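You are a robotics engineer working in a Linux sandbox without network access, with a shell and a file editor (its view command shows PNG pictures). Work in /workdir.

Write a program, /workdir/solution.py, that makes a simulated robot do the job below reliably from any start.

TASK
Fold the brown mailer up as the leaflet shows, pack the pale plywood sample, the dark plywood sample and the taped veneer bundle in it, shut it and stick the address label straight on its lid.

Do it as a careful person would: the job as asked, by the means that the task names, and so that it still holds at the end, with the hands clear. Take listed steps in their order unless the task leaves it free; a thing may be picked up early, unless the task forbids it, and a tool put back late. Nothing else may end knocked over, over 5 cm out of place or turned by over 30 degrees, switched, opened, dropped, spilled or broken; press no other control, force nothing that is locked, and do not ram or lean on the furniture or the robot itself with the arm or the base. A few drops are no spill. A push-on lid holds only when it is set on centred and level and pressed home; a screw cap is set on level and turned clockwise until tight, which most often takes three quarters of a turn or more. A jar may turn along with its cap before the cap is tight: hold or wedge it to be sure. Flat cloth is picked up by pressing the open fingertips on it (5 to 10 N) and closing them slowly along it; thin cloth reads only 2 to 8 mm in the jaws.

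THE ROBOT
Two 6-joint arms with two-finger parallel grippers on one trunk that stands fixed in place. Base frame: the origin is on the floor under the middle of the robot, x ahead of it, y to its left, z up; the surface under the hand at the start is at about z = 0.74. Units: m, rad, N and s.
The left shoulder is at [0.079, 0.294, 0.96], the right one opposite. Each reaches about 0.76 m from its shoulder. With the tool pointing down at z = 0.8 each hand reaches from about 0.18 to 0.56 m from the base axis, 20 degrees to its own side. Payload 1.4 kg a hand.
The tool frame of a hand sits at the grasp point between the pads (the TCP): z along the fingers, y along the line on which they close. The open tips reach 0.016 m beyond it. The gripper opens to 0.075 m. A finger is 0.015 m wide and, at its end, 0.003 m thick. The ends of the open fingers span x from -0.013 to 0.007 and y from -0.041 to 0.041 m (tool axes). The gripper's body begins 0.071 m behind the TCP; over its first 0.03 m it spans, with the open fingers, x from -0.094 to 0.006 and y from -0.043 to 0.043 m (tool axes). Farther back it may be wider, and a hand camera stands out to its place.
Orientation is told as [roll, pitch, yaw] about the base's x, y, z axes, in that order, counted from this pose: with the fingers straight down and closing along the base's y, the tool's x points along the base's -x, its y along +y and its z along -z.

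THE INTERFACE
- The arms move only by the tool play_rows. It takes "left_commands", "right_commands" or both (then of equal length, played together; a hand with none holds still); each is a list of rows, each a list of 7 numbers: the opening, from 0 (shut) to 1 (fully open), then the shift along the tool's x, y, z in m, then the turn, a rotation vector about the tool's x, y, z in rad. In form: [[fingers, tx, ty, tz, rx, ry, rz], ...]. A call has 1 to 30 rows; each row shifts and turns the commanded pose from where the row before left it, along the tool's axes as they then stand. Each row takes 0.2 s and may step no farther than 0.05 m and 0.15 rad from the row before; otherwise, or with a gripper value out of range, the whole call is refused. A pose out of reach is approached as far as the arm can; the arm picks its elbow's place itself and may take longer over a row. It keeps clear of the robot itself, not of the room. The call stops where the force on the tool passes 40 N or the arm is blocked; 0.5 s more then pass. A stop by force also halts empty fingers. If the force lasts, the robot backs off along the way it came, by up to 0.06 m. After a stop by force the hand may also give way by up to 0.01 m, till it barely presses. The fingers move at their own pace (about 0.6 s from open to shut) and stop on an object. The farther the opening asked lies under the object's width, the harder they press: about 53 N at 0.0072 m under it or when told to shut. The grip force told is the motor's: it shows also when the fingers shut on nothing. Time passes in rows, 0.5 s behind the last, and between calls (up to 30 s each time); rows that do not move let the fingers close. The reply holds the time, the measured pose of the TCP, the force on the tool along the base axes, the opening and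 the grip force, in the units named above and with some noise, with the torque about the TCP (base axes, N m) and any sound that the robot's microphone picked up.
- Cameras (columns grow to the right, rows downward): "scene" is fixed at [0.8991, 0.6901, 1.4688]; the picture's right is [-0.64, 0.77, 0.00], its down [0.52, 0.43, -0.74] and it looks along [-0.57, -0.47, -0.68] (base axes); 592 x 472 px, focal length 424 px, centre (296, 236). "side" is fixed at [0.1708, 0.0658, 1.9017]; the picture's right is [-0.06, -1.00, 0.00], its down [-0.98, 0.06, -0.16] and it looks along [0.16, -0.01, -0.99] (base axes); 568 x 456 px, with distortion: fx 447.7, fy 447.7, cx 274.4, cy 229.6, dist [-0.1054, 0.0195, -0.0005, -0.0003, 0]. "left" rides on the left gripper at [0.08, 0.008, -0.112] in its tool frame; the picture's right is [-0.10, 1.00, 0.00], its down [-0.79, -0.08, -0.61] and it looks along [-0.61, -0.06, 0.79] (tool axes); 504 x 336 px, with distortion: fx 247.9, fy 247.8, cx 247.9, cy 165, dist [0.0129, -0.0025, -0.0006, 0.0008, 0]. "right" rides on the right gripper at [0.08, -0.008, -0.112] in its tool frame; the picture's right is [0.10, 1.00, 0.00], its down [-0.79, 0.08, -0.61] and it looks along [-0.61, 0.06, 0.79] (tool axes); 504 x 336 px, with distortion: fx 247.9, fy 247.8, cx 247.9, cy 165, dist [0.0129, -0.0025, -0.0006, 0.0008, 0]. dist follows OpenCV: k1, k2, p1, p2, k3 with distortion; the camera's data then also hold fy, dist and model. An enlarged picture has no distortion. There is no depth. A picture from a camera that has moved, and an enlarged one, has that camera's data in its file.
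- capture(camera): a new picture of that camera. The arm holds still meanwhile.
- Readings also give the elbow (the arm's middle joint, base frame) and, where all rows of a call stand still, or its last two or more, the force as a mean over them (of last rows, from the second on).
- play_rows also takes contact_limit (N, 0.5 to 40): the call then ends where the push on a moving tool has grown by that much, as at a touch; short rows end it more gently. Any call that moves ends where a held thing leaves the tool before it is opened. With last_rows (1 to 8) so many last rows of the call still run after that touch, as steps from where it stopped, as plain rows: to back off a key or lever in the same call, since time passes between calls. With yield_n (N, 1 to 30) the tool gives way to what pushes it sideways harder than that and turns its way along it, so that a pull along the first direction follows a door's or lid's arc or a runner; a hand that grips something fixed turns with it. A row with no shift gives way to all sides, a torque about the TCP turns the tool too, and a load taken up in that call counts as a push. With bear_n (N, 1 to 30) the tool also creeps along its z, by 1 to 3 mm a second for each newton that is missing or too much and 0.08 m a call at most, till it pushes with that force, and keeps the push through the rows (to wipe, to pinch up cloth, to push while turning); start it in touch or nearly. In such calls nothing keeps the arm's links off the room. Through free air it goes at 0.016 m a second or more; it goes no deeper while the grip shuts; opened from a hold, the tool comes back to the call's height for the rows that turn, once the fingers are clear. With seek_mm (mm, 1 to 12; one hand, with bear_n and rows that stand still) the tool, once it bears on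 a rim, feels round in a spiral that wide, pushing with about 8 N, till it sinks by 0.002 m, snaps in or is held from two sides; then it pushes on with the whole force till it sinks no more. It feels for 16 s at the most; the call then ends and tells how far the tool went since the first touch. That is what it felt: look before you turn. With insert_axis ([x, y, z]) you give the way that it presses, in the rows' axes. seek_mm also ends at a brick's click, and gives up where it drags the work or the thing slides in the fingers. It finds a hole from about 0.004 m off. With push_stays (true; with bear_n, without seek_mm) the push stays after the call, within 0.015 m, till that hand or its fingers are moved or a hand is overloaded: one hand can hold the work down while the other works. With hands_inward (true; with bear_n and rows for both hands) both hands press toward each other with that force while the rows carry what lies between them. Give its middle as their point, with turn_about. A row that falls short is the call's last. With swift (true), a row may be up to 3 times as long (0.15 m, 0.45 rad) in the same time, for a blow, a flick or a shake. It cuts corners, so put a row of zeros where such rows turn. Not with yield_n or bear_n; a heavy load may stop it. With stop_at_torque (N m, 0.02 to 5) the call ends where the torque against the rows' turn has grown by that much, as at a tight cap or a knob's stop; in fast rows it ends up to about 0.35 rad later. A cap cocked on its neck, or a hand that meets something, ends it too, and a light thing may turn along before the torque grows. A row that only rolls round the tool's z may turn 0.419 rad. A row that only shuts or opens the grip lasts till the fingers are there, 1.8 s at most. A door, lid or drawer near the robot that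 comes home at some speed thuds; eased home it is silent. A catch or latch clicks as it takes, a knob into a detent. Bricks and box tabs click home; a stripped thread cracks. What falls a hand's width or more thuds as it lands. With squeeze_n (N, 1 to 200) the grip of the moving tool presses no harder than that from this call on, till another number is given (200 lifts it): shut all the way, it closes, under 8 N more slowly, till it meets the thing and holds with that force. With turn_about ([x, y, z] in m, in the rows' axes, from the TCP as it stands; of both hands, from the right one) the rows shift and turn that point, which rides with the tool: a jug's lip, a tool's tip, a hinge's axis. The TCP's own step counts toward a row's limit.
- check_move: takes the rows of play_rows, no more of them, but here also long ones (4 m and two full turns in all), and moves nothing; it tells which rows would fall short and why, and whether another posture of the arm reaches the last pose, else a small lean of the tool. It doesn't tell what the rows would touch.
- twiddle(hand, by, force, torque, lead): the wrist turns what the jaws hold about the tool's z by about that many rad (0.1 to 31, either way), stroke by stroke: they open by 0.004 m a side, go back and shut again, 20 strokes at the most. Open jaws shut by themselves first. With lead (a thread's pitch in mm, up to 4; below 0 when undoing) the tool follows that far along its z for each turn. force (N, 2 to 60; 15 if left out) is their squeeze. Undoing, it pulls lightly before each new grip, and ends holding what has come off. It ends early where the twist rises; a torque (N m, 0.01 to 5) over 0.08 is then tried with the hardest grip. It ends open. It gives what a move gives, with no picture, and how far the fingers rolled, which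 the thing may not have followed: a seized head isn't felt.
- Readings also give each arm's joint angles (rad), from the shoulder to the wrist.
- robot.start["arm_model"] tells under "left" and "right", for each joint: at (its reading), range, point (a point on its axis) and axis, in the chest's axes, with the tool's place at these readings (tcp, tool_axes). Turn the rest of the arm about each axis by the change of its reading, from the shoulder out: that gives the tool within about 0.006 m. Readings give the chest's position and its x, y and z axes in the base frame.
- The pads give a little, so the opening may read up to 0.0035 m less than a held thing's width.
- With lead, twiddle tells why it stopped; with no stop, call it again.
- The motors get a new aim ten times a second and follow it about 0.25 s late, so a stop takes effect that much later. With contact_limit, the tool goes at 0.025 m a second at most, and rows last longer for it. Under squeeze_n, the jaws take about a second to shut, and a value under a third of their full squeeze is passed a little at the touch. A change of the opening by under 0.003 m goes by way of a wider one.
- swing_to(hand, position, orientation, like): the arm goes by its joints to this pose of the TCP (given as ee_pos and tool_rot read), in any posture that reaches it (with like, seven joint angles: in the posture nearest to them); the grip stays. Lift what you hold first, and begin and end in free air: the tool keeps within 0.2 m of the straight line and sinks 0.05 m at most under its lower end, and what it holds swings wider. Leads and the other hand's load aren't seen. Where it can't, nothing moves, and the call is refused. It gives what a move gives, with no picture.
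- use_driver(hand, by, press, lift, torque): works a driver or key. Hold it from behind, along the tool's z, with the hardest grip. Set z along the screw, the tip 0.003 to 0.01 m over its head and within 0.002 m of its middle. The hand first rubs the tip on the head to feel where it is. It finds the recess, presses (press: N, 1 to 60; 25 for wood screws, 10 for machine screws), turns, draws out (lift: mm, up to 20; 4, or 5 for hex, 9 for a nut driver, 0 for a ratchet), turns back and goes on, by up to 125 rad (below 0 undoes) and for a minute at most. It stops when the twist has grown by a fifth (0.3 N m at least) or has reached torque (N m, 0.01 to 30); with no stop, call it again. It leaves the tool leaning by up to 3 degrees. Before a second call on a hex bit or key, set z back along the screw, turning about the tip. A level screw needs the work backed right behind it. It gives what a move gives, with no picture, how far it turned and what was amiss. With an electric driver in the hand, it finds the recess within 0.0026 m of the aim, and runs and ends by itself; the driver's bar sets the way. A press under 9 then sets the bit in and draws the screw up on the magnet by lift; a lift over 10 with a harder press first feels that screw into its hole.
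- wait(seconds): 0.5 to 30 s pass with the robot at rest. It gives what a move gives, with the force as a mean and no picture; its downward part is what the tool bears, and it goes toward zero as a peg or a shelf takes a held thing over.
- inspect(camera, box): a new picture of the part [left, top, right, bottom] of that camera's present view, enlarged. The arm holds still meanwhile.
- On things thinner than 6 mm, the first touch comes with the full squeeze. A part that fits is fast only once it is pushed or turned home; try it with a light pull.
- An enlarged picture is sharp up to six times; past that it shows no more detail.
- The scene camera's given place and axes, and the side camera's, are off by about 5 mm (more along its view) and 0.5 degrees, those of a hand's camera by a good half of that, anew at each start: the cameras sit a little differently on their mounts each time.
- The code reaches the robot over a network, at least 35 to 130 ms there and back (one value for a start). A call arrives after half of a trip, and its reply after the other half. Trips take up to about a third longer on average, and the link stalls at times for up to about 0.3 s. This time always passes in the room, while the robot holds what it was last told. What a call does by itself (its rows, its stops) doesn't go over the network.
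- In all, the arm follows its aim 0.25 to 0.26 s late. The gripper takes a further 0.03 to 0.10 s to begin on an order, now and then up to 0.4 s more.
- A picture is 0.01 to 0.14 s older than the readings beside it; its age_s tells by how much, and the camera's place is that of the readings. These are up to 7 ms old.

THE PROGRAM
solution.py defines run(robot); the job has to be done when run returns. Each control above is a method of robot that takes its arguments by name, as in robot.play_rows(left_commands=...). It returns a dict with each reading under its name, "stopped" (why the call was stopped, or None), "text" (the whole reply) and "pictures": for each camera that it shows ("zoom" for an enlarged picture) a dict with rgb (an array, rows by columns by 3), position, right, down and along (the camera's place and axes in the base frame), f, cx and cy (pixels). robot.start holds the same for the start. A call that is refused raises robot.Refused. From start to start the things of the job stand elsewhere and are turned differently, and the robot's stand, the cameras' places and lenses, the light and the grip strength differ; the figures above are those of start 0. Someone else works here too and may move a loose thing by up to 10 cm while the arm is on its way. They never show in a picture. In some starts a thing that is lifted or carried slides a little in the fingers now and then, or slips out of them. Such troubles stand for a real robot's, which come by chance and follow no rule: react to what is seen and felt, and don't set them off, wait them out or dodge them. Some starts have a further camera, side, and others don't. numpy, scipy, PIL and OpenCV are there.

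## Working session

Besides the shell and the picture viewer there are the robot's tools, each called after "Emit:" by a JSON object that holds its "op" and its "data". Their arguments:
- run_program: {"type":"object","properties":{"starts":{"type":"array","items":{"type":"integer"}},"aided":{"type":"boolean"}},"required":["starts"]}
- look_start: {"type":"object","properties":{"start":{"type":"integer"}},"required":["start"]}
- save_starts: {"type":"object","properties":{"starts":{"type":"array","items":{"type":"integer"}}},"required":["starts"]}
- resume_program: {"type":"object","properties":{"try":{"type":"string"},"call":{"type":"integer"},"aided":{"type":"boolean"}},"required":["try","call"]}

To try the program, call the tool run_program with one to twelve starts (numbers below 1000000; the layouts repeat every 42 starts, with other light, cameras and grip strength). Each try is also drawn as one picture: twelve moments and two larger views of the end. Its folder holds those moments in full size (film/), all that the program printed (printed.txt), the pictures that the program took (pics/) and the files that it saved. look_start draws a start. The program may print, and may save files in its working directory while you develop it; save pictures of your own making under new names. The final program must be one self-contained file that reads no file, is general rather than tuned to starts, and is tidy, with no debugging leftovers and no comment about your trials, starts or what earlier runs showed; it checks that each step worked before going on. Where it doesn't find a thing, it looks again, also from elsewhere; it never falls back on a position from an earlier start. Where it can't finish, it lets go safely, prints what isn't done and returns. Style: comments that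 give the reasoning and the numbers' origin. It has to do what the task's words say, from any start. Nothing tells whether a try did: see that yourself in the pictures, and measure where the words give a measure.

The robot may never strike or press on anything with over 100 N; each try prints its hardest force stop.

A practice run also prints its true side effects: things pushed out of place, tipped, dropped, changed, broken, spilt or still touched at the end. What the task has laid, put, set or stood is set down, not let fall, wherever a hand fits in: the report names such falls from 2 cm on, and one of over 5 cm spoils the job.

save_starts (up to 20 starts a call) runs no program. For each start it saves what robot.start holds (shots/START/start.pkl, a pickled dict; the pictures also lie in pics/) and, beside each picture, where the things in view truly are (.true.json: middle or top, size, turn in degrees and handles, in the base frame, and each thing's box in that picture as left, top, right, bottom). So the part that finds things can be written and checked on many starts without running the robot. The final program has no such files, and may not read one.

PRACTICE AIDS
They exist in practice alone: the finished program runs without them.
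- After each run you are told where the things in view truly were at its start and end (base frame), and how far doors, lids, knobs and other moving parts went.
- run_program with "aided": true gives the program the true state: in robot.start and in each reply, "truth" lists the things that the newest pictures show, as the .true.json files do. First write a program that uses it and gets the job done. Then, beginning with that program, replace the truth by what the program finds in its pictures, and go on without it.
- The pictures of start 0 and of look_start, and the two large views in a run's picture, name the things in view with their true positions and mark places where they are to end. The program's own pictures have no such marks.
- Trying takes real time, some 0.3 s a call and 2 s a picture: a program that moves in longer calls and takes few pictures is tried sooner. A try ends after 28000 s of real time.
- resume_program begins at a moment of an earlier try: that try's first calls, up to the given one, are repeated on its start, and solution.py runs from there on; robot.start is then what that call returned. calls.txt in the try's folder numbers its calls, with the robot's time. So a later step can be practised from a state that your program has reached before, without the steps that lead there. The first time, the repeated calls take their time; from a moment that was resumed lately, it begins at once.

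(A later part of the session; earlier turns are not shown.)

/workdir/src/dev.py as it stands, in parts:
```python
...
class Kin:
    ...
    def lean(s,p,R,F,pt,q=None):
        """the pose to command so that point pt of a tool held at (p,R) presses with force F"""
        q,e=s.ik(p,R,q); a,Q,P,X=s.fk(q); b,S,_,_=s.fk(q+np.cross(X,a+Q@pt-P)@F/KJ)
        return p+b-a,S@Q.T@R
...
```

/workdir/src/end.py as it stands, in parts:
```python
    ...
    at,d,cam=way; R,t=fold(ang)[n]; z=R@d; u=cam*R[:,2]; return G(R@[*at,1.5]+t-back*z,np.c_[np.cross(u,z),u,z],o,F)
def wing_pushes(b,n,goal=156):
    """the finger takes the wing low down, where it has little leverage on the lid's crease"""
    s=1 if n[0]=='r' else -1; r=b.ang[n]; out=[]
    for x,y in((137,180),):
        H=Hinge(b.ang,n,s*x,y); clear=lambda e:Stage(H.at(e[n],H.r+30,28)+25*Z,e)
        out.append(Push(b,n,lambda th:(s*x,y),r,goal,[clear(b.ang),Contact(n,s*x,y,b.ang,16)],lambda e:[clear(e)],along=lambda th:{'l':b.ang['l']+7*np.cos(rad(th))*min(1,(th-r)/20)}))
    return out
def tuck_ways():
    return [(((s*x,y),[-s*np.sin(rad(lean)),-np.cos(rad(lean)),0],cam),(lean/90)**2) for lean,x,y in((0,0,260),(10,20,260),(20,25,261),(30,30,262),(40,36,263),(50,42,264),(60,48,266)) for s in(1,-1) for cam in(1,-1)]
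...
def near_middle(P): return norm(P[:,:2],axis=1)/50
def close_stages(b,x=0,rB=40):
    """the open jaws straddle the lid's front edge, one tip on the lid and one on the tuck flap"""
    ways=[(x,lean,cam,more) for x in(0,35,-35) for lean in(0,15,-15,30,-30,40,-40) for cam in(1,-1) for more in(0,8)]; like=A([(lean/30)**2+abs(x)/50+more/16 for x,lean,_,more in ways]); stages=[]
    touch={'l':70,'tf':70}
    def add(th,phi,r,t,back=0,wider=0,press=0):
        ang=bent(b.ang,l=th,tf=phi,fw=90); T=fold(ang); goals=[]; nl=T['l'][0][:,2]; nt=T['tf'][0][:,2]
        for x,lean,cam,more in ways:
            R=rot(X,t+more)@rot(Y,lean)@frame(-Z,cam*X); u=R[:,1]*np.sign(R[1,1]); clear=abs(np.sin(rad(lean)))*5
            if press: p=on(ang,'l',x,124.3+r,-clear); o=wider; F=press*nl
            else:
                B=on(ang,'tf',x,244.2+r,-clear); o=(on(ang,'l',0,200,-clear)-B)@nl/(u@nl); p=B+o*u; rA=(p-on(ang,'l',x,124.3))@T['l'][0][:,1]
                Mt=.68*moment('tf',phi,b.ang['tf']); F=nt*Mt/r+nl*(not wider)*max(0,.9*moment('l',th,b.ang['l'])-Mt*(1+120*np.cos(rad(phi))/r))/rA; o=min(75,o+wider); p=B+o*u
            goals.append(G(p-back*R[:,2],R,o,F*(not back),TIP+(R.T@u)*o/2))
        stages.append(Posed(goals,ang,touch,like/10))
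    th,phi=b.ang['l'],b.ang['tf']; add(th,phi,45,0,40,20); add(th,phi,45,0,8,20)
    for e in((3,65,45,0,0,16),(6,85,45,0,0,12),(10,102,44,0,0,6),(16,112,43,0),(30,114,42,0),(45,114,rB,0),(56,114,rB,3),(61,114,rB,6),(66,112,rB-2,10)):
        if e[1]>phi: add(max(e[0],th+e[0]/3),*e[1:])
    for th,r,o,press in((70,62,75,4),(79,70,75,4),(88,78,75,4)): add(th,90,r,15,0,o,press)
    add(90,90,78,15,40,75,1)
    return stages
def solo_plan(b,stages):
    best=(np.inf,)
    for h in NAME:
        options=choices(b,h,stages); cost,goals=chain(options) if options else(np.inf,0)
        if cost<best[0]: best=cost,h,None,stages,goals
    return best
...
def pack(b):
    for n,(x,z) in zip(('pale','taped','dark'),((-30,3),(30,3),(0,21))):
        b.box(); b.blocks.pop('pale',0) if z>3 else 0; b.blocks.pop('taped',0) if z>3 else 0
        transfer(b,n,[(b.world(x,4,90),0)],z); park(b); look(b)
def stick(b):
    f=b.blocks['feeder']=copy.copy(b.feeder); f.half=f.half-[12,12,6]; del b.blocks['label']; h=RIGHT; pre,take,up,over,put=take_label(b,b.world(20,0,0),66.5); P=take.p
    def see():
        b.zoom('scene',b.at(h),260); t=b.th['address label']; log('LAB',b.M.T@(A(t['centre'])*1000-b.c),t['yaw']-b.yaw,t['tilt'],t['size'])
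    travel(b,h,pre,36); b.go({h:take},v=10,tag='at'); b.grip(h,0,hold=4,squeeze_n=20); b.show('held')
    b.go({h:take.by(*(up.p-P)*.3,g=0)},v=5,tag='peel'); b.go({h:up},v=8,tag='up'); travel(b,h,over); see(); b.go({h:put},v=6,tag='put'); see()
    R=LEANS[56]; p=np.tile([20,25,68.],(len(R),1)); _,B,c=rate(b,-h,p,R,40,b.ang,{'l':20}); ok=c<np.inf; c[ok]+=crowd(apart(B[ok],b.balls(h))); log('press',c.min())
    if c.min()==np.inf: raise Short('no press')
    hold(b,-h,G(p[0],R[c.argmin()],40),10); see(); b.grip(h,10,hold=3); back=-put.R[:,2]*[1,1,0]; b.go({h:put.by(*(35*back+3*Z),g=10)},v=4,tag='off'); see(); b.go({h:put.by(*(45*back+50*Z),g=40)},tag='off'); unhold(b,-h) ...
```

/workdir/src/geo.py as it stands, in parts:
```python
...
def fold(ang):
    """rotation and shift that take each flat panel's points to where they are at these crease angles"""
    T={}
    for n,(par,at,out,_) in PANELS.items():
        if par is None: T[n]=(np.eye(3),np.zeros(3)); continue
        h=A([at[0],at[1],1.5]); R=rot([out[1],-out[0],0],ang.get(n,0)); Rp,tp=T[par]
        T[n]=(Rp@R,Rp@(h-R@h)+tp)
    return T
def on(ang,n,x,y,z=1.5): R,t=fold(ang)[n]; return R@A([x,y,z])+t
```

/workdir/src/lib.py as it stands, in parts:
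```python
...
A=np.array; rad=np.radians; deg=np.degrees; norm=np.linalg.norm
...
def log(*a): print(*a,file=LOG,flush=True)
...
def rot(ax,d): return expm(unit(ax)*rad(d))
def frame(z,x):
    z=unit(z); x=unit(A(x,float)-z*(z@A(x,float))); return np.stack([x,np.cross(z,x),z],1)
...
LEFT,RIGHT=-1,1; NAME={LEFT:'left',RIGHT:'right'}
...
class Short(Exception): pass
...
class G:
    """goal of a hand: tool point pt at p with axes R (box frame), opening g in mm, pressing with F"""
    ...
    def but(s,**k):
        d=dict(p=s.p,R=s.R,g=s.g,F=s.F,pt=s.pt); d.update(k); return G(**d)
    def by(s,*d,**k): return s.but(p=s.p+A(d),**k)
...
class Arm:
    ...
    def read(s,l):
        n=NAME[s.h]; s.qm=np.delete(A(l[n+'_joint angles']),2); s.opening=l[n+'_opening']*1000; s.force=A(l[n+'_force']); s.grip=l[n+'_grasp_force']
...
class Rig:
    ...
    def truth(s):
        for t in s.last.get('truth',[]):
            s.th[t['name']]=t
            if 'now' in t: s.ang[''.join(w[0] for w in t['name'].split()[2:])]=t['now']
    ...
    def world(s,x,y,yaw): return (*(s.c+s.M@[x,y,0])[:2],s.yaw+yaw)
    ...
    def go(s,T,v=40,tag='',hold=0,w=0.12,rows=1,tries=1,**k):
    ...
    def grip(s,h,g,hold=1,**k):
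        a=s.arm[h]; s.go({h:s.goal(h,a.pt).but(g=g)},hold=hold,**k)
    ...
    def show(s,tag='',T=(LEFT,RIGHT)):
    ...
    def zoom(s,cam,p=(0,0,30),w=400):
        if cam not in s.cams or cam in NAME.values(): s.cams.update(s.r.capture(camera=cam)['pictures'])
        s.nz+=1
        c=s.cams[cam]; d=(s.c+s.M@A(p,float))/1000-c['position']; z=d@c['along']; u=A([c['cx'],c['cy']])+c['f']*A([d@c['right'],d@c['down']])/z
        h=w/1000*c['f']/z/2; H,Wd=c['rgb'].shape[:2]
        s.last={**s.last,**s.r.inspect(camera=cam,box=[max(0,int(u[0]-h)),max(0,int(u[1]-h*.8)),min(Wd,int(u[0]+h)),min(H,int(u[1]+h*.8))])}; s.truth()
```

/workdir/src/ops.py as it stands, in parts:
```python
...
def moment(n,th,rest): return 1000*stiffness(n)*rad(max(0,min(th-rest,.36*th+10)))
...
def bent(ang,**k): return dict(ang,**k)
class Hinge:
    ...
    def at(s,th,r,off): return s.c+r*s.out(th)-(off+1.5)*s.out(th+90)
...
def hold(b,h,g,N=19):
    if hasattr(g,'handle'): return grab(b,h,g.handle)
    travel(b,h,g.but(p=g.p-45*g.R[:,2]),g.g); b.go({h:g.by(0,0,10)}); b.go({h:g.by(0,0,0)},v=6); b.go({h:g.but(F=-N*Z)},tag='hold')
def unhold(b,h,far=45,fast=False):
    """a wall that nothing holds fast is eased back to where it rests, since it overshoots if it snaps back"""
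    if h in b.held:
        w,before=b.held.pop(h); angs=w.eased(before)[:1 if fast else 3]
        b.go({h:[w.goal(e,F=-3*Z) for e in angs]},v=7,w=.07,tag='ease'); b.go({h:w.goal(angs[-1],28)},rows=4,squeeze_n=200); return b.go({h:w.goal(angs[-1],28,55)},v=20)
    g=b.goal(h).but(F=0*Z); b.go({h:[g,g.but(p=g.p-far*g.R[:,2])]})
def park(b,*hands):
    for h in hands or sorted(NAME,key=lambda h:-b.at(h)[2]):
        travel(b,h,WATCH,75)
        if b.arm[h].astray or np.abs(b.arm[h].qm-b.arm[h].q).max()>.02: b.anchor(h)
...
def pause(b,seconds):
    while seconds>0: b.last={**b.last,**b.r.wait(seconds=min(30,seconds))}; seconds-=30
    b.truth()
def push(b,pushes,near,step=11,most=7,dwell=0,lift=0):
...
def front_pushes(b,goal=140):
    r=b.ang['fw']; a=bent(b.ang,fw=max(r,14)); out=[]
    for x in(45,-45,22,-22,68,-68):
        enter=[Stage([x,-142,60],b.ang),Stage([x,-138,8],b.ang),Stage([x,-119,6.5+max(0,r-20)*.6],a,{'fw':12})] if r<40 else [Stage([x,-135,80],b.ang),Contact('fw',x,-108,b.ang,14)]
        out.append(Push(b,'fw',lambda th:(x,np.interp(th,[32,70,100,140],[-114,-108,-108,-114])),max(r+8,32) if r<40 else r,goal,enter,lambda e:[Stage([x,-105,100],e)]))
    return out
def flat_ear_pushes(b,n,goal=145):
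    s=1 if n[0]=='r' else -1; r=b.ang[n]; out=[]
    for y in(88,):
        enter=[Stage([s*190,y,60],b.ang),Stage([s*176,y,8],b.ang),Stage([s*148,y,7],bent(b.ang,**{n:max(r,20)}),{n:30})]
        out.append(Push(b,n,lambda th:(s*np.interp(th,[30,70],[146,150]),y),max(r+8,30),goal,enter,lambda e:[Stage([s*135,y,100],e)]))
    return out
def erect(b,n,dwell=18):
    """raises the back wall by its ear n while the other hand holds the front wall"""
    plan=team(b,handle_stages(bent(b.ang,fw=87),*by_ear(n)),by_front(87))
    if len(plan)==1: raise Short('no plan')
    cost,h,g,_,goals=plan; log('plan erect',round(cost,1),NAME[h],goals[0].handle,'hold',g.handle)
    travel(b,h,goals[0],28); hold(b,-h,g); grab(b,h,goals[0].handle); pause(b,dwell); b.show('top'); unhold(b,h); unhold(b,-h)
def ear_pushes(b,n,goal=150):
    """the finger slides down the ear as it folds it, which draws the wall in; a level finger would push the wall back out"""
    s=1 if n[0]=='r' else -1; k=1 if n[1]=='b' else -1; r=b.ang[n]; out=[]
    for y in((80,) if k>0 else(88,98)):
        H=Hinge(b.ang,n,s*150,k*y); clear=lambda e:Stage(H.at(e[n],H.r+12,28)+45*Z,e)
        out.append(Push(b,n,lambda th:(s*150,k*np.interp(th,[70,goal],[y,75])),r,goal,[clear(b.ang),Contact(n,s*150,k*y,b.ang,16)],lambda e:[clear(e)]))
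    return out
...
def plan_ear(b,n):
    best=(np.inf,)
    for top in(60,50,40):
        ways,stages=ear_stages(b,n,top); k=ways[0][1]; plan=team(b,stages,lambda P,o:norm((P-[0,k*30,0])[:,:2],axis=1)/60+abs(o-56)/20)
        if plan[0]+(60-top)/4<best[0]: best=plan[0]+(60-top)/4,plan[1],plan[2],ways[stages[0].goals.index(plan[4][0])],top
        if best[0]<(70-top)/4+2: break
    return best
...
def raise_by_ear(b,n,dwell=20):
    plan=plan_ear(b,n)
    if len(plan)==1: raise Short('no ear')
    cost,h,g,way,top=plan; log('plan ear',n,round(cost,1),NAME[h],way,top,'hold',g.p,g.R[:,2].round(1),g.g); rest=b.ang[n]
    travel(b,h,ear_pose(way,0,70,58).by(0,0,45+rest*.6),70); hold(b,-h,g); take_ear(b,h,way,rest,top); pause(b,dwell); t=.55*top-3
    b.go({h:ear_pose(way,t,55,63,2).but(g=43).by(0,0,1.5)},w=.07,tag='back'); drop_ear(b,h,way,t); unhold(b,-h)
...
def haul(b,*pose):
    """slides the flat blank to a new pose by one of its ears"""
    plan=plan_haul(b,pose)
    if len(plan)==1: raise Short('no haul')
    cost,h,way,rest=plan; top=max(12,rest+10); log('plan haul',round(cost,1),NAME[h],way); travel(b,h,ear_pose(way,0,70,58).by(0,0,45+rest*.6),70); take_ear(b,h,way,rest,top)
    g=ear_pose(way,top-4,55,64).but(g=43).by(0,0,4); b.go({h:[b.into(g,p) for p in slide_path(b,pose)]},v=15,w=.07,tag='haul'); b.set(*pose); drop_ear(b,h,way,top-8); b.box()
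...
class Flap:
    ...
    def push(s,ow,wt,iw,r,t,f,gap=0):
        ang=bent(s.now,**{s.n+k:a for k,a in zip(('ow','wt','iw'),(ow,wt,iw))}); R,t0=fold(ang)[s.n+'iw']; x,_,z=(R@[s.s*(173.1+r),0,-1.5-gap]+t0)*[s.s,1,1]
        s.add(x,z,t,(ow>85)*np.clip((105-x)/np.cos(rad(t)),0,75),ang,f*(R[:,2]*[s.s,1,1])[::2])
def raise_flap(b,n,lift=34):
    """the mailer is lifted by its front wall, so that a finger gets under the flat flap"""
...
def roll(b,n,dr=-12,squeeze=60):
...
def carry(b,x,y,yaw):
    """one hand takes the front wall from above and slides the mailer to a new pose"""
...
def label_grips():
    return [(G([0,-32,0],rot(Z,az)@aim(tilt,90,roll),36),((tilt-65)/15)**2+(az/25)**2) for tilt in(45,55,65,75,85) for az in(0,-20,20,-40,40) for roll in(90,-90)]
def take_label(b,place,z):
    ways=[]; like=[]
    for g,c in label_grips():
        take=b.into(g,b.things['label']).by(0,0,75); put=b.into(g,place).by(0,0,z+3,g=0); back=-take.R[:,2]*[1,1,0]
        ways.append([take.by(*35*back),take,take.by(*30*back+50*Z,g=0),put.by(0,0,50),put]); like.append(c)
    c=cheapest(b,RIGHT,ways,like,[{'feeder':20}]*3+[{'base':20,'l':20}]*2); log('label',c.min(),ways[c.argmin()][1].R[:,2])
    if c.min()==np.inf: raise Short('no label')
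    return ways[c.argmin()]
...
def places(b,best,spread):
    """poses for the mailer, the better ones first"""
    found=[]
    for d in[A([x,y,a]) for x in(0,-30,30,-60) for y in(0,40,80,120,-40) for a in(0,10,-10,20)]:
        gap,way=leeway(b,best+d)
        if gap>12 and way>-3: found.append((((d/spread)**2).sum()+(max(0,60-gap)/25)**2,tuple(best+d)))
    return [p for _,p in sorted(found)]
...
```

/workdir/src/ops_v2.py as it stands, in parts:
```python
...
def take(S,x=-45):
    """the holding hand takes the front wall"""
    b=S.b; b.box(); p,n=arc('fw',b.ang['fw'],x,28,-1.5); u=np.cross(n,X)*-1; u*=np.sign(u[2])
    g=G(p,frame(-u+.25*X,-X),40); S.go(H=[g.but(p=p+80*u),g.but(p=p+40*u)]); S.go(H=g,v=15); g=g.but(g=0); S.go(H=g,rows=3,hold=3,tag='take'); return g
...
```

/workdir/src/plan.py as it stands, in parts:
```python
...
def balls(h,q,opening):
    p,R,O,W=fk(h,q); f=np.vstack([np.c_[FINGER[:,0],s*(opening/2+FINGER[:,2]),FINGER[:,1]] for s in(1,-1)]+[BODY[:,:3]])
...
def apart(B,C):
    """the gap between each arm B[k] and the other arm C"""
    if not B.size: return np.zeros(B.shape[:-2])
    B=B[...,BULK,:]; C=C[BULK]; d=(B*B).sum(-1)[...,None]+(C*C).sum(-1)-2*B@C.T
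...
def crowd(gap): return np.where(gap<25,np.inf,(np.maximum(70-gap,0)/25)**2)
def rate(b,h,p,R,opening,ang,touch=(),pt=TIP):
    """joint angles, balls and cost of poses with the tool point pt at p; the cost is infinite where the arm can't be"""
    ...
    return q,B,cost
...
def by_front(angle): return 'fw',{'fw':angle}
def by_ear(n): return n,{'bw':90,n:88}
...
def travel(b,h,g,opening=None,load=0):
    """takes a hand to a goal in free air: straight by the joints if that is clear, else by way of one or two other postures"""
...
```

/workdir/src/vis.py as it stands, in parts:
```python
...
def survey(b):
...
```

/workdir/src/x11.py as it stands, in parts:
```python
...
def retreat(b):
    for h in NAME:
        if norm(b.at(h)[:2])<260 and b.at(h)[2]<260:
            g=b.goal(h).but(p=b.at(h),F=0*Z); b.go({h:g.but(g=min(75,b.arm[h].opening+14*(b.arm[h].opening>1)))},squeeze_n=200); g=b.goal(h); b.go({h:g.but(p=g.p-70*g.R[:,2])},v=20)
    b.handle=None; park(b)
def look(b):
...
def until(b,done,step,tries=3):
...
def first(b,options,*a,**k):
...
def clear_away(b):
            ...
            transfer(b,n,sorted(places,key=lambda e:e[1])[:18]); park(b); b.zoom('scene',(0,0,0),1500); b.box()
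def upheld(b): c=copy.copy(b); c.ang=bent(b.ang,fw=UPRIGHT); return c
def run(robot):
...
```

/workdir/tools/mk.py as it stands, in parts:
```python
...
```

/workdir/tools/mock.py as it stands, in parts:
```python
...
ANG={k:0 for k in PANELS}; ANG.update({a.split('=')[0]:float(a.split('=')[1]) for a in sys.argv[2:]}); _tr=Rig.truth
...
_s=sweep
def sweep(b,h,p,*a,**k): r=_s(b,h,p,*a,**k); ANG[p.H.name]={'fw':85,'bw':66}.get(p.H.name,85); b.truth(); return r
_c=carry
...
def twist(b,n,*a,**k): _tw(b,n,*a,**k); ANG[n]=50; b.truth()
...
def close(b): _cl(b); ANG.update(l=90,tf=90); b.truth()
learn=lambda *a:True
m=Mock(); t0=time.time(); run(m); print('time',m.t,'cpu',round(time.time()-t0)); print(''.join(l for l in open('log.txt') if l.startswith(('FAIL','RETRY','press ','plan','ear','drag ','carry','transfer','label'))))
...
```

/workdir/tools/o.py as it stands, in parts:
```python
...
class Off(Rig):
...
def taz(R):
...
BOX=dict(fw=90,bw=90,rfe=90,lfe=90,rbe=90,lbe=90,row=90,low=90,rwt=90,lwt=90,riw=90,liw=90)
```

View /workdir/view/lay.png

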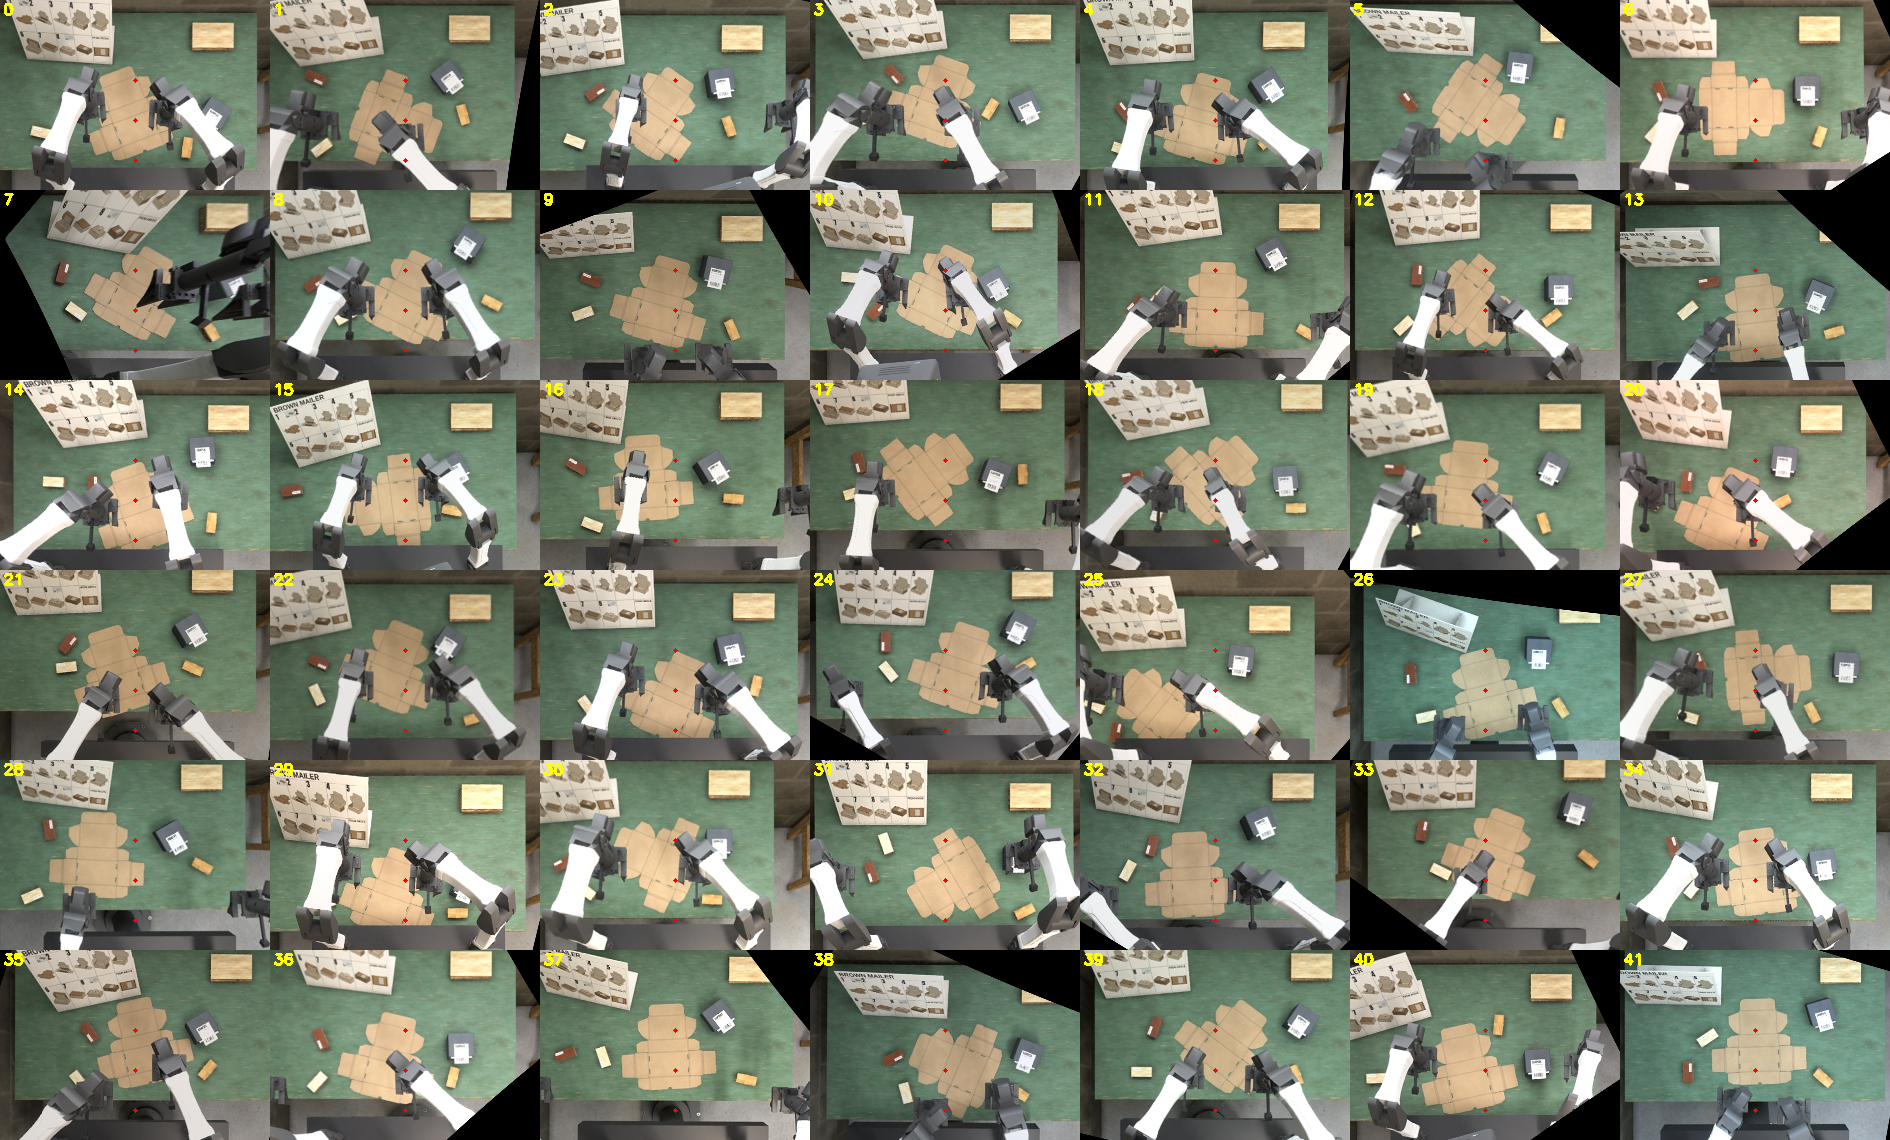

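```bash
cd /workdir; export OMP_NUM_THREADS=1; python3 - <<'E'
import re
s=open('src/end.py').read()
a=s.index("    th,phi=b.ang['l'],b.ang['tf']; add("); e=s.index("    return stages\ndef solo_plan")
s=s[:a]+"""    th,phi=b.ang['l'],b.ang['tf']; lean=lambda l:max(0,l-27,th-8); add(th,phi,45,lean(0),40,20); add(th,phi,45,lean(0),8,20)
    for l,f,r,wider in((3,65,45,16),(6,85,45,12),(10,102,44,6),(16,112,43,0),(30,114,42,0),(42,114,41,0),(52,114,40,0),(60,114,40,0),(67,114,38,0)):
        if f>phi: l=max(l,th+l/3); add(l,f,r,lean(l),0,wider)
    for l,r,t in((68,rB,36),(70,rB,25),(73,rB-3,15),(80,rB-5,15),(88,rB-5,15)): add(l,90,r,t,0,75,4)
    add(90,90,rB-5,5,45,75,1)
"""+s[e:]
s=s.replace("def close_stages(b,x=0,rB=40):","def close_stages(b,x=0,rB=83):").replace("def wing_pushes(b,n,goal=156)","def wing_pushes(b,n,goal=160)")
s=s.replace("    def add(th,phi,r,t,back=0,wider=0,press=0):\n        ang=bent(b.ang,l=th,tf=phi,fw=90); T=fold(ang); goals=[]","    def add(th,phi,r,t,back=0,wider=0,press=0):\n        ang=bent(b.ang,l=th,tf=phi,fw=90); T=fold(ang); goals=[]")
open('src/end.py','w').write(s)
E
python3 - <<'E'
exec(open('/workdir/tools/o.py').read())
b=Off((410,0,-90),**BOX,tf=48,l=3,rlw=98,llw=98)
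st=close_stages(b); p=solo_plan(b,st); print(p[0],p[1])
for s,g in zip(st,p[4]):
    T=fold(s.ang); rA=(g.p-on(s.ang,'l',0,124.3))@T['l'][0][:,1]
    print(s.ang['l'],s.ang['tf'],g.p,round(g.g),g.F,taz(g.R),round(rA), on(s.ang,'tf',0,303))
E
```

```text
2.5499999999999994 -1
3 48 [-20.   72.3 257.4] 55 [ 0. -0. -0.] (31,14,16) 192 [  0.    9.5 221. ]
3 48 [ -4.   76.2 230. ] 55 [ 0. -0. -0.] (31,14,16) 165 [  0.    9.5 221. ]
4.0 65 [  0.   71.2 212. ] 59 [ 0.  -0.7 -1.8] (31,14,16) 147 [  0.   -1.8 205. ]
6 85 [  0.   63.8 195.2] 61 [ 0.   0.1 -4.2] (31,14,16) 130 [  0.   -9.8 182.5]
10 102 [  0.   51.8 177.1] 54 [ 0.  2. -5.] (31,14,16) 113 [  0.  -13.8 160.4]
16 112 [  0.   37.5 162.6] 46 [ 0.   2.7 -5. ] (31,14,16) 101 [  0.  -17.9 143.4]
30 114 [  0.   19.3 145.4] 47 [ 0.   3.2 -4.7] (32,18,21) 91 [  0.  -33.  120.6]
42 114 [  0.    2.9 135.4] 46 [ 0.   4.  -4.2] (37,34,40) 92 [  0.  -42.6  99.7]
52 114 [  0.   -9.1 124.6] 45 [ 0.   4.6 -3.8] (43,43,52) 93 [  0.  -47.2  81.1]
60 114 [  0.  -16.8 114.1] 45 [ 0.   5.  -3.3] (49,49,60) 93 [  0.  -48.5  65.8]
67 114 [  0.  -23.7 104.8] 43 [ 0.   5.5 -3. ] (55,52,66) 94 [  0.  -47.8  52.4]
68 90 [  0.  -14.   99.1] 75 [ 0.  -1.5 -3.7] (51,50,63) 83 [  0.  -71.7  54.7]
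70 90 [  0.  -15.1  96.4] 75 [ 0.  -1.4 -3.8] (43,43,52) 83 [  0.  -71.3  50.1]
73 90 [  0.  -13.8  91.5] 75 [ 0.  -1.2 -3.8] (37,34,40) 80 [  0.  -70.4  43.1]
80 90 [  0.  -14.6  81.8] 75 [ 0.  -0.7 -3.9] (37,34,40) 78 [  0.  -66.8  27.2]
88 90 [  0.  -16.3  71. ] 75 [ 0.  -0.1 -4. ] (37,34,40) 78 [  0.  -60.4   9.7]
90 90 [-22.5 -25.3 106.3] 75 [ 0. -0. -0.] (32,21,25) 87 [  0.  -58.4   5.5]
```

```bash
cd /workdir; export OMP_NUM_THREADS=1; python3 - <<'E'
s=open('src/end.py').read()
s=s.replace("""                Mt=.68*moment('tf',phi,b.ang['tf']); F=nt*Mt/r+nl*(not wider)*max(0,.9*moment('l',th,b.ang['l'])-Mt*(1+120*np.cos(rad(phi))/r))/rA; o=min(75,o+wider); p=B+o*u""",
"""                F=nt*.68*moment('tf',phi,b.ang['tf'])/r if wider else A([0,.5,-3.5]); o=min(75,o+wider); p=B+o*u""")
s=s[:s.index("def stick(b):")]+'''def stick(b,x,y,z,panel='l'):
    f=b.blocks['feeder']=copy.copy(b.feeder); f.half=f.half-[12,12,6]; del b.blocks['label']; h=RIGHT; pre,take,up,over,put=take_label(b,b.world(x,y,0),z); P=take.p; touch={panel:20,'base':20}
    def see(tag):
        b.zoom('scene',b.at(h),260); t=b.th['address label']; log('LAB',tag,b.at(h),b.M.T@(A(t['centre'])*1000-b.c),round(t['yaw']-b.yaw),t['tilt'],t['size'])
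    travel(b,h,pre,36); b.go({h:take},v=10,tag='at'); b.grip(h,0,hold=4,squeeze_n=20); b.show('held'); see('held')
    b.go({h:take.by(*(up.p-P)*.3,g=0)},v=5,tag='peel'); see('peel'); b.go({h:up},v=8,tag='up'); see('up')
    arc=[put.by(0,77-L*np.cos(rad(a)),L*np.sin(rad(a))) for a,L in((50,90),(42,76),(30,76),(20,76),(10,76.5),(0,77))]
    travel(b,h,arc[0],load=40); see('over')
    for i,e in enumerate(arc[1:]): b.go({h:e},v=6,tag='arc'); see(f'arc{i}')
    R=LEANS[56]; p=np.tile([x,y+22,z+1.5],(len(R),1)); _,B,c=rate(b,-h,p,R,40,b.ang,touch); ok=c<np.inf; c[ok]+=crowd(apart(B[ok],b.balls(h)))+3*np.abs(R[ok,1,1]); log('press',c.min())
    if c.min()==np.inf: raise Short('no press')
    hold(b,-h,G(p[0],R[c.argmin()],40),10); see('hold'); b.grip(h,10,hold=3); see('open'); b.go({h:put.by(0,-20,1,g=10)},v=3,tag='off'); see('out'); b.go({h:put.by(0,-45,40,g=40)},tag='off'); see('away'); unhold(b,-h); park(b); see('parked')
    b.zoom('scene',(x,y,z),200); g=G([x,y,z],frame(-Z,Y),44); g=min((g.but(R=rot(X,t)@g.R@rot(Z,r)) for t in(0,15) for r in(0,180)),key=lambda g:rate(b,h,g.p[None],g.R[None],44,b.ang,touch)[2][0]); travel(b,h,g.by(0,0,40),44)
    for d in(0,-18,-38,18,38): b.go({h:[g.by(0,d,10),g.by(0,d,1),g.by(0,d,0,F=-10*Z)]},v=10,hold=1,tag='dab'); b.go({h:[g.by(0,d,1),g.by(0,d,10)]})
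    b.go({h:g.by(0,38,50)}); park(b); see('end'); b.zoom('scene',(x,y,z),200)
'''
open('src/end.py','w').write(s)
s=open('src/ops.py').read()
s=s.replace("for az in(0,-20,20,-40,40) for roll in(90,-90)]","for az in(0,-20,20) for roll in(90,-90)]")
open('src/ops.py','w').write(s)
s=open('src/x11.py').read()
s=s[:s.index("def upheld")].replace("b.handle=None","b.held={}")+'''def posed(b,**k): c=copy.copy(b); c.ang=bent(b.ang,**k); return c
def run(robot):
    b=Rig(robot); goals=(144,140,136)
    survey(b); park(b); look(b)
    if VAR%2:
        try: stick(b,0,0,3,'base')
        except Short as e: log('FAIL',e)
        return
    try:
        clear_away(b)
        if len(plan_ear(b,'fw'))==1: until(b,None,lambda i:haul(b,*places(b,A([450,10,-118]),[30,80,12])[0]))
        until(b,lambda a:a['fw']>14,lambda i:raise_by_ear(b,'fw',10))
        until(b,lambda a:a['fw']>66,lambda i:first(b,(front_pushes(b,g) for g in goals),most=9,dwell=10))
        until(b,None,lambda i:carry(b,*places(b,A([420,0,-90]),[30,60,10])[0]))
        n,m=('rbe','lbe') if b.c[1]<70 else('lbe','rbe')
        until(b,lambda a:a[n]>70,lambda i:push(b,flat_ear_pushes(posed(b,fw=100),n),by_front(100),22,3,dwell=10,lift=34))
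        until(b,lambda a:a['bw']>40,lambda i:erect(b,n))
        until(b,lambda a:a[m]>70,lambda i:push(b,ear_pushes(posed(b,bw=90),m,136),by_ear(n),22,3,dwell=10))
        for n in('rfe','lfe'): until(b,lambda a:a[n]>70,lambda i:push(b,ear_pushes(posed(b,fw=87),n,136),by_front(87),22,3,dwell=10))
        for n in'rl': until(b,lambda a:a[n+'ow']>15,lambda i:raise_flap(b,n))
        for n in'rl': until(b,lambda a:a[n+'ow']>85,lambda i:roll(b,n))
    except Short as e: log('FAIL',e); return look(b)
    def tuck(): until(b,lambda a:a['tf']>38,lambda i:twist(b,'tf',tuck_ways(),[[{'tf':g,'l':-8},{'l':0,'tf':.6*g-3}] for g in(95,88,80)],press=3))
    def wing(n): until(b,lambda a:a[n]>92,lambda i:push(b,wing_pushes(b,n),by_front(92),16,4,dwell=12),2)
    for step in(lambda:until(b,None,lambda i:carry(b,410,0,-90)),lambda:wing('rlw'),lambda:wing('llw'),lambda:pack(b),tuck,lambda:until(b,None,lambda i:close(b),1),lambda:stick(b,20,0,66.5)):
        try: step()
        except Short as e: log('FAIL',e); retreat(b); look(b)
    park(b); pause(b,20); look(b)
'''
open('src/x13.py','w').write(s)
s=open('tools/mock.py').read()
s=s.replace("learn=lambda","_er=erect\ndef erect(b,n,*a): _er(b,n,*a); ANG['bw']=52; b.truth()\nlearn=lambda").replace("{'fw':85,'bw':66}","{'fw':85,'bw':66,'rlw':97,'llw':97}")
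open('tools/mock.py','w').write(s)
E
python3 tools/mk.py x13; for s in 75 79 55 68; do python3 tools/mock.py $s 2>&1 | tail -5; done; time python3 tools/mock.py 37
```

```text
time 71.7 cpu 1
label 0.4444444444444444 [-0.1  0.8 -0.6]
press 3.151037431305309

time 71.70000000000002 cpu 1
label 1.0844444444444445 [-0.2  0.8 -0.6]
press 1.7567184269428249

time 7.500000000000001 cpu 0
label inf [ 0.3  0.6 -0.7]
FAIL no label

time 7.500000000000001 cpu 0
label inf [ 0.2  0.7 -0.7]
FAIL no label

time 825.5 cpu 40
transfer pale 0.2 left [-322.8   51.     4. ] [ 0.  0. -1.] [-461.9  -23.9    4. ]
transfer taped 0.2 right [380.7 -93.    4. ] [ 0.  0. -1.] [500.8 -74.3   4. ]
plan ear fw 6.5 left (-1, -1, -1, 38) 50 hold [22.  33.   4.5] [ 0.1  0.2 -1. ] 40
plan fw 8.3 right 68 hold [44.  44.   4.5] [ 0.4 -0.2 -0.9] 72
carry 0.0 -1 [ 30.  -65.1  42.8] [ 0.   0.1 -1. ]
carry 200.4 L[20 -75 42] d[0 0 0] F[0 -1 0] 
plan rbe 5.1 right 146.0 hold fw/-32/-10/-1/0 [ 0.2 -0.2 -1. ] 3
plan erect 11.3 right rbe/144/-50/1/60 hold fw/-32/-40/-1/0
plan lbe 4.3 left -150 hold rbe/132/-50/1/0 [-0.   0.8 -0.6] 3
plan rfe 0.1 right 150 hold fw/-32/-10/-1/0 [ 0.2  0.1 -1. ] 3
plan lfe 1.0 left -150 hold fw/32/20/1/0 [-0.3  0.  -0.9] 3
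plan raise r 0.2 right hold fw/-32/0/-1/0
plan raise l 0.1 left hold fw/32/0/1/0
plan roll r 3.4 right [ 97.5 -12.   80. ] [ 0.   0.5 -0.9] [ 0.  -0.9 -0.5] hold lbe/-144/40/-1/0
plan roll l 3.5 left [-97.5 -12.   80. ] [ 0.   0.5 -0.9] [ 0.  -0.9 -0.5] hold fw/32/50/1/0
carry 0.0 -1 [ 30.  -61.5  43. ] [ 0.  0. -1.]
carry 557.8 L[57 -83 43] d[0 0 0] F[0 -1 0] 
plan rlw 3.1 right 137 hold fw/-32/-50/-1/0 [ 0.8 -0.  -0.6] 3
plan llw 3.2 left -137 hold fw/32/50/1/0 [-0.8 -0.  -0.6] 3
transfer pale 5.8 left [-482.   -25.     6.3] [ 0.   0.5 -0.9] [-30.    4.    9.3]
transfer taped 5.8 right [482.  -25.    6.3] [ 0.   0.5 -0.9] [30.   4.   9.3]
transfer dark 1.4 left [-536.    69.     6.9] [-0.6 -0.2 -0.8] [ 0.   4.  27.9]
plan twist tf 7.6 right [{'tf': 95, 'l': -8}, {'l': 0, 'tf': 54.0}] [ 36.   61.5 203. ] [-0.6 -0.  -0.8] [ 0.8 -0.  -0.6] None
plan close 2.5 left [  0.   51.8 177.1] [ 0.5  0.1 -0.9] [56, 56, 59, 61, 54, 46, 47, 46, 45, 45, 43, 75, 75, 75, 75, 75, 75]
press 754.4 L[-1 -16 71] d[0 0 0] F[0 0 0] o75 
label 0.6400000000000001 [-0.3  0.9 -0.4]
press 1.5516139304147558

real	0m40.680s
user	0m39.011s
sys	0m1.652s
```

Emit:
{"op": "run_program", "data": {"starts": [75,79,83], "aided": true}}

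```text
start 75: the program ran to its end; ended at 41 s after 39 calls; force stops 0; side effects: sample label is still touched; sample box is still touched; picture: runs/059_start75/film.png
truly, at the start (base frame, m): brown mailer middle [0.448, -0.004, 0.741], turned -111.0 degrees; pale plywood sample middle [0.435, 0.232, 0.749], turned 64.0 degrees; brown mailer inside top [0.452, -0.005, 0.743], turned -111.0 degrees; dark plywood sample middle [0.637, 0.325, 0.749], turned -10.0 degrees; taped veneer bundle middle [0.499, -0.497, 0.749], turned 51.0 degrees; address label middle [0.698, -0.405, 0.815], turned -107.0 degrees; brown mailer left front ear middle [0.407, 0.148, 0.741], turned to -0.0 degrees (shut 90.0, open 0.0); brown mailer front wall middle [0.361, 0.029, 0.741], turned to 0.0 degrees (shut 90.0, open 0.0); brown mailer left outer wall middle [0.495, 0.123, 0.741], turned to 0.0 degrees (shut 90.0, open 0.0); brown mailer left wall top middle [0.508, 0.155, 0.741], turned to 0.0 degrees (shut 90.0, open 0.0); brown mailer left inner wall middle [0.52, 0.188, 0.741], turned to 0.0 degrees (shut 90.0, open 0.0); brown mailer right front ear middle [0.317, -0.09, 0.741], turned to -0.0 degrees (shut 90.0, open 0.0); brown mailer left back ear middle [0.578, 0.083, 0.741], turned to 0.0 degrees (shut 90.0, open 0.0); brown mailer right outer wall middle [0.4, -0.13, 0.741], turned to 0.0 degrees (shut 90.0, open 0.0); brown mailer back wall middle [0.535, -0.036, 0.741], turned to -0.0 degrees (shut 90.0, open 0.0); brown mailer right wall top middle [0.388, -0.163, 0.741], turned to 0.0 degrees (shut 90.0, open 0.0)
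truly, at the end (base frame, m): brown mailer middle [0.449, 0.002, 0.741], turned -110.0 degrees; pale plywood sample middle [0.435, 0.232, 0.749], turned 64.0 degrees; brown mailer inside top [0.453, 0.0, 0.743], turned -110.0 degrees; dark plywood sample middle [0.637, 0.325, 0.749], turned -10.0 degrees; taped veneer bundle middle [0.499, -0.497, 0.749], turned 51.0 degrees; address label middle [0.448, -0.01, 0.744], turned -110.0 degrees; brown mailer front wall middle [0.362, 0.034, 0.742], turned to 0.0 degrees (shut 90.0, open 0.0); brown mailer back wall middle [0.537, -0.031, 0.741], turned to 0.0 degrees (shut 90.0, open 0.0); brown mailer right front ear middle [0.319, -0.086, 0.742], turned to 0.3 degrees (shut 90.0, open 0.0); brown mailer right outer wall middle [0.402, -0.125, 0.742], turned to 0.3 degrees (shut 90.0, open 0.0); brown mailer left front ear middle [0.408, 0.153, 0.742], turned to 0.0 degrees (shut 90.0, open 0.0); brown mailer right back ear middle [0.491, -0.15, 0.742], turned to 0.3 degrees (shut 90.0, open 0.0); brown mailer left outer wall middle [0.496, 0.128, 0.742], turned to 0.0 degrees (shut 90.0, open 0.0); brown mailer left back ear middle [0.58, 0.089, 0.742], turned to 0.0 degrees (shut 90.0, open 0.0); brown mailer right wall top middle [0.39, -0.157, 0.742], turned to -0.0 degrees (shut 90.0, open 0.0); brown mailer lid middle [0.622, -0.062, 0.741], turned to -0.0 degrees (shut 90.0, open 0.0)
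truly, parts that move: brown mailer left front ear turns from 90 (shut) to 0 (open) degrees: -0 at the start, -0 to -0 on the way, 0 at the end; brown mailer front wall turns from 90 (shut) to 0 (open) degrees: 0 at the start, 0 to 0 on the way, 0 at the end; brown mailer left outer wall turns from 90 (shut) to 0 (open) degrees: 0 at the start, 0 to 0 on the way, 0 at the end; brown mailer left wall top turns from 90 (shut) to 0 (open) degrees: 0 at the start, 0 to 0 on the way, -0 at the end; brown mailer left inner wall turns from 90 (shut) to 0 (open) degrees: 0 at the start, 0 to 0 on the way, 0 at the end; brown mailer right front ear turns from 90 (shut) to 0 (open) degrees: -0 at the start, -0 to 0.3 on the way, 0.3 at the end; brown mailer left back ear turns from 90 (shut) to 0 (open) degrees: 0 at the start, 0 to 0 on the way, 0 at the end; brown mailer right outer wall turns from 90 (shut) to 0 (open) degrees: 0 at the start, 0 to 0.3 on the way, 0.3 at the end

start 79: the program ran to its end; ended at 82 s after 60 calls; force stops 0; side effects: none; picture: runs/059_start79/film.png
truly, at the start (base frame, m): brown mailer middle [0.433, 0.022, 0.741], turned -87.0 degrees; pale plywood sample middle [0.467, 0.347, 0.749], turned -161.0 degrees; brown mailer inside top [0.437, 0.022, 0.743], turned -87.0 degrees; dark plywood sample middle [0.479, 0.536, 0.749], turned 110.0 degrees; taped veneer bundle middle [0.36, -0.363, 0.749], turned -102.0 degrees; address label middle [0.64, -0.236, 0.815], turned -53.0 degrees; brown mailer left front ear middle [0.334, 0.144, 0.741], turned to -0.0 degrees (shut 90.0, open 0.0); brown mailer left outer wall middle [0.425, 0.157, 0.741], turned to 0.0 degrees (shut 90.0, open 0.0); brown mailer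 left wall top middle [0.424, 0.192, 0.741], turned to 0.0 degrees (shut 90.0, open 0.0); brown mailer front wall middle [0.34, 0.017, 0.741], turned to 0.0 degrees (shut 90.0, open 0.0); brown mailer left inner wall middle [0.422, 0.226, 0.741], turned to 0.0 degrees (shut 90.0, open 0.0); brown mailer right front ear middle [0.348, -0.11, 0.741], turned to -0.0 degrees (shut 90.0, open 0.0); brown mailer left back ear middle [0.517, 0.154, 0.741], turned to 0.0 degrees (shut 90.0, open 0.0); brown mailer right outer wall middle [0.44, -0.113, 0.741], turned to 0.0 degrees (shut 90.0, open 0.0); brown mailer right wall top middle [0.442, -0.148, 0.741], turned to 0.0 degrees (shut 90.0, open 0.0); brown mailer right inner wall middle [0.444, -0.182, 0.741], turned to 0.0 degrees (shut 90.0, open 0.0)
truly, at the end (base frame, m): brown mailer middle [0.433, 0.022, 0.741], turned -87.0 degrees; pale plywood sample middle [0.467, 0.347, 0.749], turned -161.0 degrees; brown mailer inside top [0.437, 0.022, 0.743], turned -87.0 degrees; dark plywood sample middle [0.479, 0.536, 0.749], turned 110.0 degrees; taped veneer bundle middle [0.36, -0.363, 0.749], turned -102.0 degrees; address label middle [0.435, 0.018, 0.743], turned -89.0 degrees; brown mailer left front ear middle [0.334, 0.144, 0.742], turned to 0.0 degrees (shut 90.0, open 0.0); brown mailer left inner wall middle [0.422, 0.226, 0.742], turned to -0.0 degrees (shut 90.0, open 0.0); brown mailer left wall top middle [0.424, 0.191, 0.742], turned to -0.0 degrees (shut 90.0, open 0.0); brown mailer right front ear middle [0.348, -0.11, 0.742], turned to 0.0 degrees (shut 90.0, open 0.0); brown mailer left outer wall middle [0.426, 0.157, 0.742], turned to 0.0 degrees (shut 90.0, open 0.0); brown mailer right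 inner wall middle [0.444, -0.182, 0.742], turned to -0.0 degrees (shut 90.0, open 0.0); brown mailer right wall top middle [0.442, -0.148, 0.742], turned to -0.0 degrees (shut 90.0, open 0.0); brown mailer right outer wall middle [0.44, -0.113, 0.742], turned to 0.1 degrees (shut 90.0, open 0.0); brown mailer front wall middle [0.34, 0.017, 0.742], turned to 0.1 degrees (shut 90.0, open 0.0); brown mailer left back ear middle [0.518, 0.154, 0.742], turned to 0.0 degrees (shut 90.0, open 0.0)
truly, parts that move: brown mailer left front ear turns from 90 (shut) to 0 (open) degrees: -0 at the start, -0 to -0 on the way, 0 at the end; brown mailer left outer wall turns from 90 (shut) to 0 (open) degrees: 0 at the start, 0 to 0 on the way, 0 at the end; brown mailer left wall top turns from 90 (shut) to 0 (open) degrees: 0 at the start, 0 to 0 on the way, -0 at the end; brown mailer front wall turns from 90 (shut) to 0 (open) degrees: 0 at the start, 0 to 0.1 on the way, 0.1 at the end; brown mailer left inner wall turns from 90 (shut) to 0 (open) degrees: 0 at the start, 0 to 0 on the way, -0 at the end; brown mailer right front ear turns from 90 (shut) to 0 (open) degrees: -0 at the start, -0 to -0 on the way, 0 at the end; brown mailer left back ear turns from 90 (shut) to 0 (open) degrees: 0 at the start, 0 to 0 on the way, 0 at the end; brown mailer right outer wall turns from 90 (shut) to 0 (open) degrees: 0 at the start, 0 to 0.1 on the way, 0.1 at the end

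start 83: the program ran to its end; ended at 46 s after 41 calls; force stops 0; side effects: none; picture: runs/059_start83/film.png
truly, at the start (base frame, m): brown mailer middle [0.462, -0.021, 0.741], turned -88.0 degrees; pale plywood sample middle [0.571, 0.234, 0.749], turned 124.0 degrees; brown mailer inside top [0.466, -0.02, 0.743], turned -88.0 degrees; dark plywood sample middle [0.401, 0.331, 0.749], turned 1.0 degrees; taped veneer bundle middle [0.371, -0.337, 0.749], turned 48.0 degrees; address label middle [0.66, -0.33, 0.815], turned -74.0 degrees; brown mailer right front ear middle [0.374, -0.15, 0.741], turned to -0.0 degrees (shut 90.0, open 0.0); brown mailer left front ear middle [0.367, 0.104, 0.741], turned to -0.0 degrees (shut 90.0, open 0.0); brown mailer left inner wall middle [0.456, 0.184, 0.741], turned to 0.0 degrees (shut 90.0, open 0.0); brown mailer left wall top middle [0.457, 0.149, 0.741], turned to 0.0 degrees (shut 90.0, open 0.0); brown mailer left outer wall middle [0.458, 0.114, 0.741], turned to 0.0 degrees (shut 90.0, open 0.0); brown mailer front wall middle [0.369, -0.023, 0.741], turned to 0.0 degrees (shut 90.0, open 0.0); brown mailer right outer wall middle [0.466, -0.155, 0.741], turned to 0.0 degrees (shut 90.0, open 0.0); brown mailer right wall top middle [0.467, -0.19, 0.741], turned to 0.0 degrees (shut 90.0, open 0.0); brown mailer right inner wall middle [0.468, -0.225, 0.741], turned to 0.0 degrees (shut 90.0, open 0.0); brown mailer left back ear middle [0.55, 0.109, 0.741], turned to 0.0 degrees (shut 90.0, open 0.0)
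truly, at the end (base frame, m): brown mailer middle [0.463, -0.021, 0.741], turned -88.0 degrees; pale plywood sample middle [0.571, 0.234, 0.749], turned 124.0 degrees; brown mailer inside top [0.467, -0.021, 0.743], turned -88.0 degrees; dark plywood sample middle [0.401, 0.331, 0.749], turned 1.0 degrees; taped veneer bundle middle [0.371, -0.337, 0.749], turned 48.0 degrees; address label middle [0.466, -0.024, 0.744], turned -90.0 degrees; brown mailer front wall middle [0.37, -0.023, 0.742], turned to 0.1 degrees (shut 90.0, open 0.0); brown mailer back wall middle [0.556, -0.018, 0.742], turned to 0.0 degrees (shut 90.0, open 0.0); brown mailer left front ear middle [0.368, 0.104, 0.742], turned to 0.0 degrees (shut 90.0, open 0.0); brown mailer right front ear middle [0.375, -0.151, 0.742], turned to 0.0 degrees (shut 90.0, open 0.0); brown mailer right outer wall middle [0.467, -0.156, 0.742], turned to 0.0 degrees (shut 90.0, open 0.0); brown mailer left outer wall middle [0.459, 0.114, 0.742], turned to 0.0 degrees (shut 90.0, open 0.0); brown mailer right back ear middle [0.558, -0.145, 0.742], turned to 0.0 degrees (shut 90.0, open 0.0); brown mailer left back ear middle [0.551, 0.109, 0.742], turned to 0.0 degrees (shut 90.0, open 0.0); brown mailer right wall top middle [0.468, -0.19, 0.742], turned to -0.0 degrees (shut 90.0, open 0.0); brown mailer left wall top middle [0.458, 0.149, 0.742], turned to -0.0 degrees (shut 90.0, open 0.0)
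truly, parts that move: brown mailer right front ear turns from 90 (shut) to 0 (open) degrees: -0 at the start, -0 to -0 on the way, 0 at the end; brown mailer left front ear turns from 90 (shut) to 0 (open) degrees: -0 at the start, -0 to -0 on the way, 0 at the end; brown mailer left inner wall turns from 90 (shut) to 0 (open) degrees: 0 at the start, 0 to 0 on the way, 0 at the end; brown mailer left wall top turns from 90 (shut) to 0 (open) degrees: 0 at the start, 0 to 0 on the way, -0 at the end; brown mailer left outer wall turns from 90 (shut) to 0 (open) degrees: 0 at the start, 0 to 0 on the way, 0 at the end; brown mailer front wall turns from 90 (shut) to 0 (open) degrees: 0 at the start, 0 to 0.1 on the way, 0.1 at the end; brown mailer right outer wall turns from 90 (shut) to 0 (open) degrees: 0 at the start, 0 to 0 on the way, 0 at the end; brown mailer right wall top turns from 90 (shut) to 0 (open) degrees: 0 at the start, 0 to 0 on the way, -0 at the end
```

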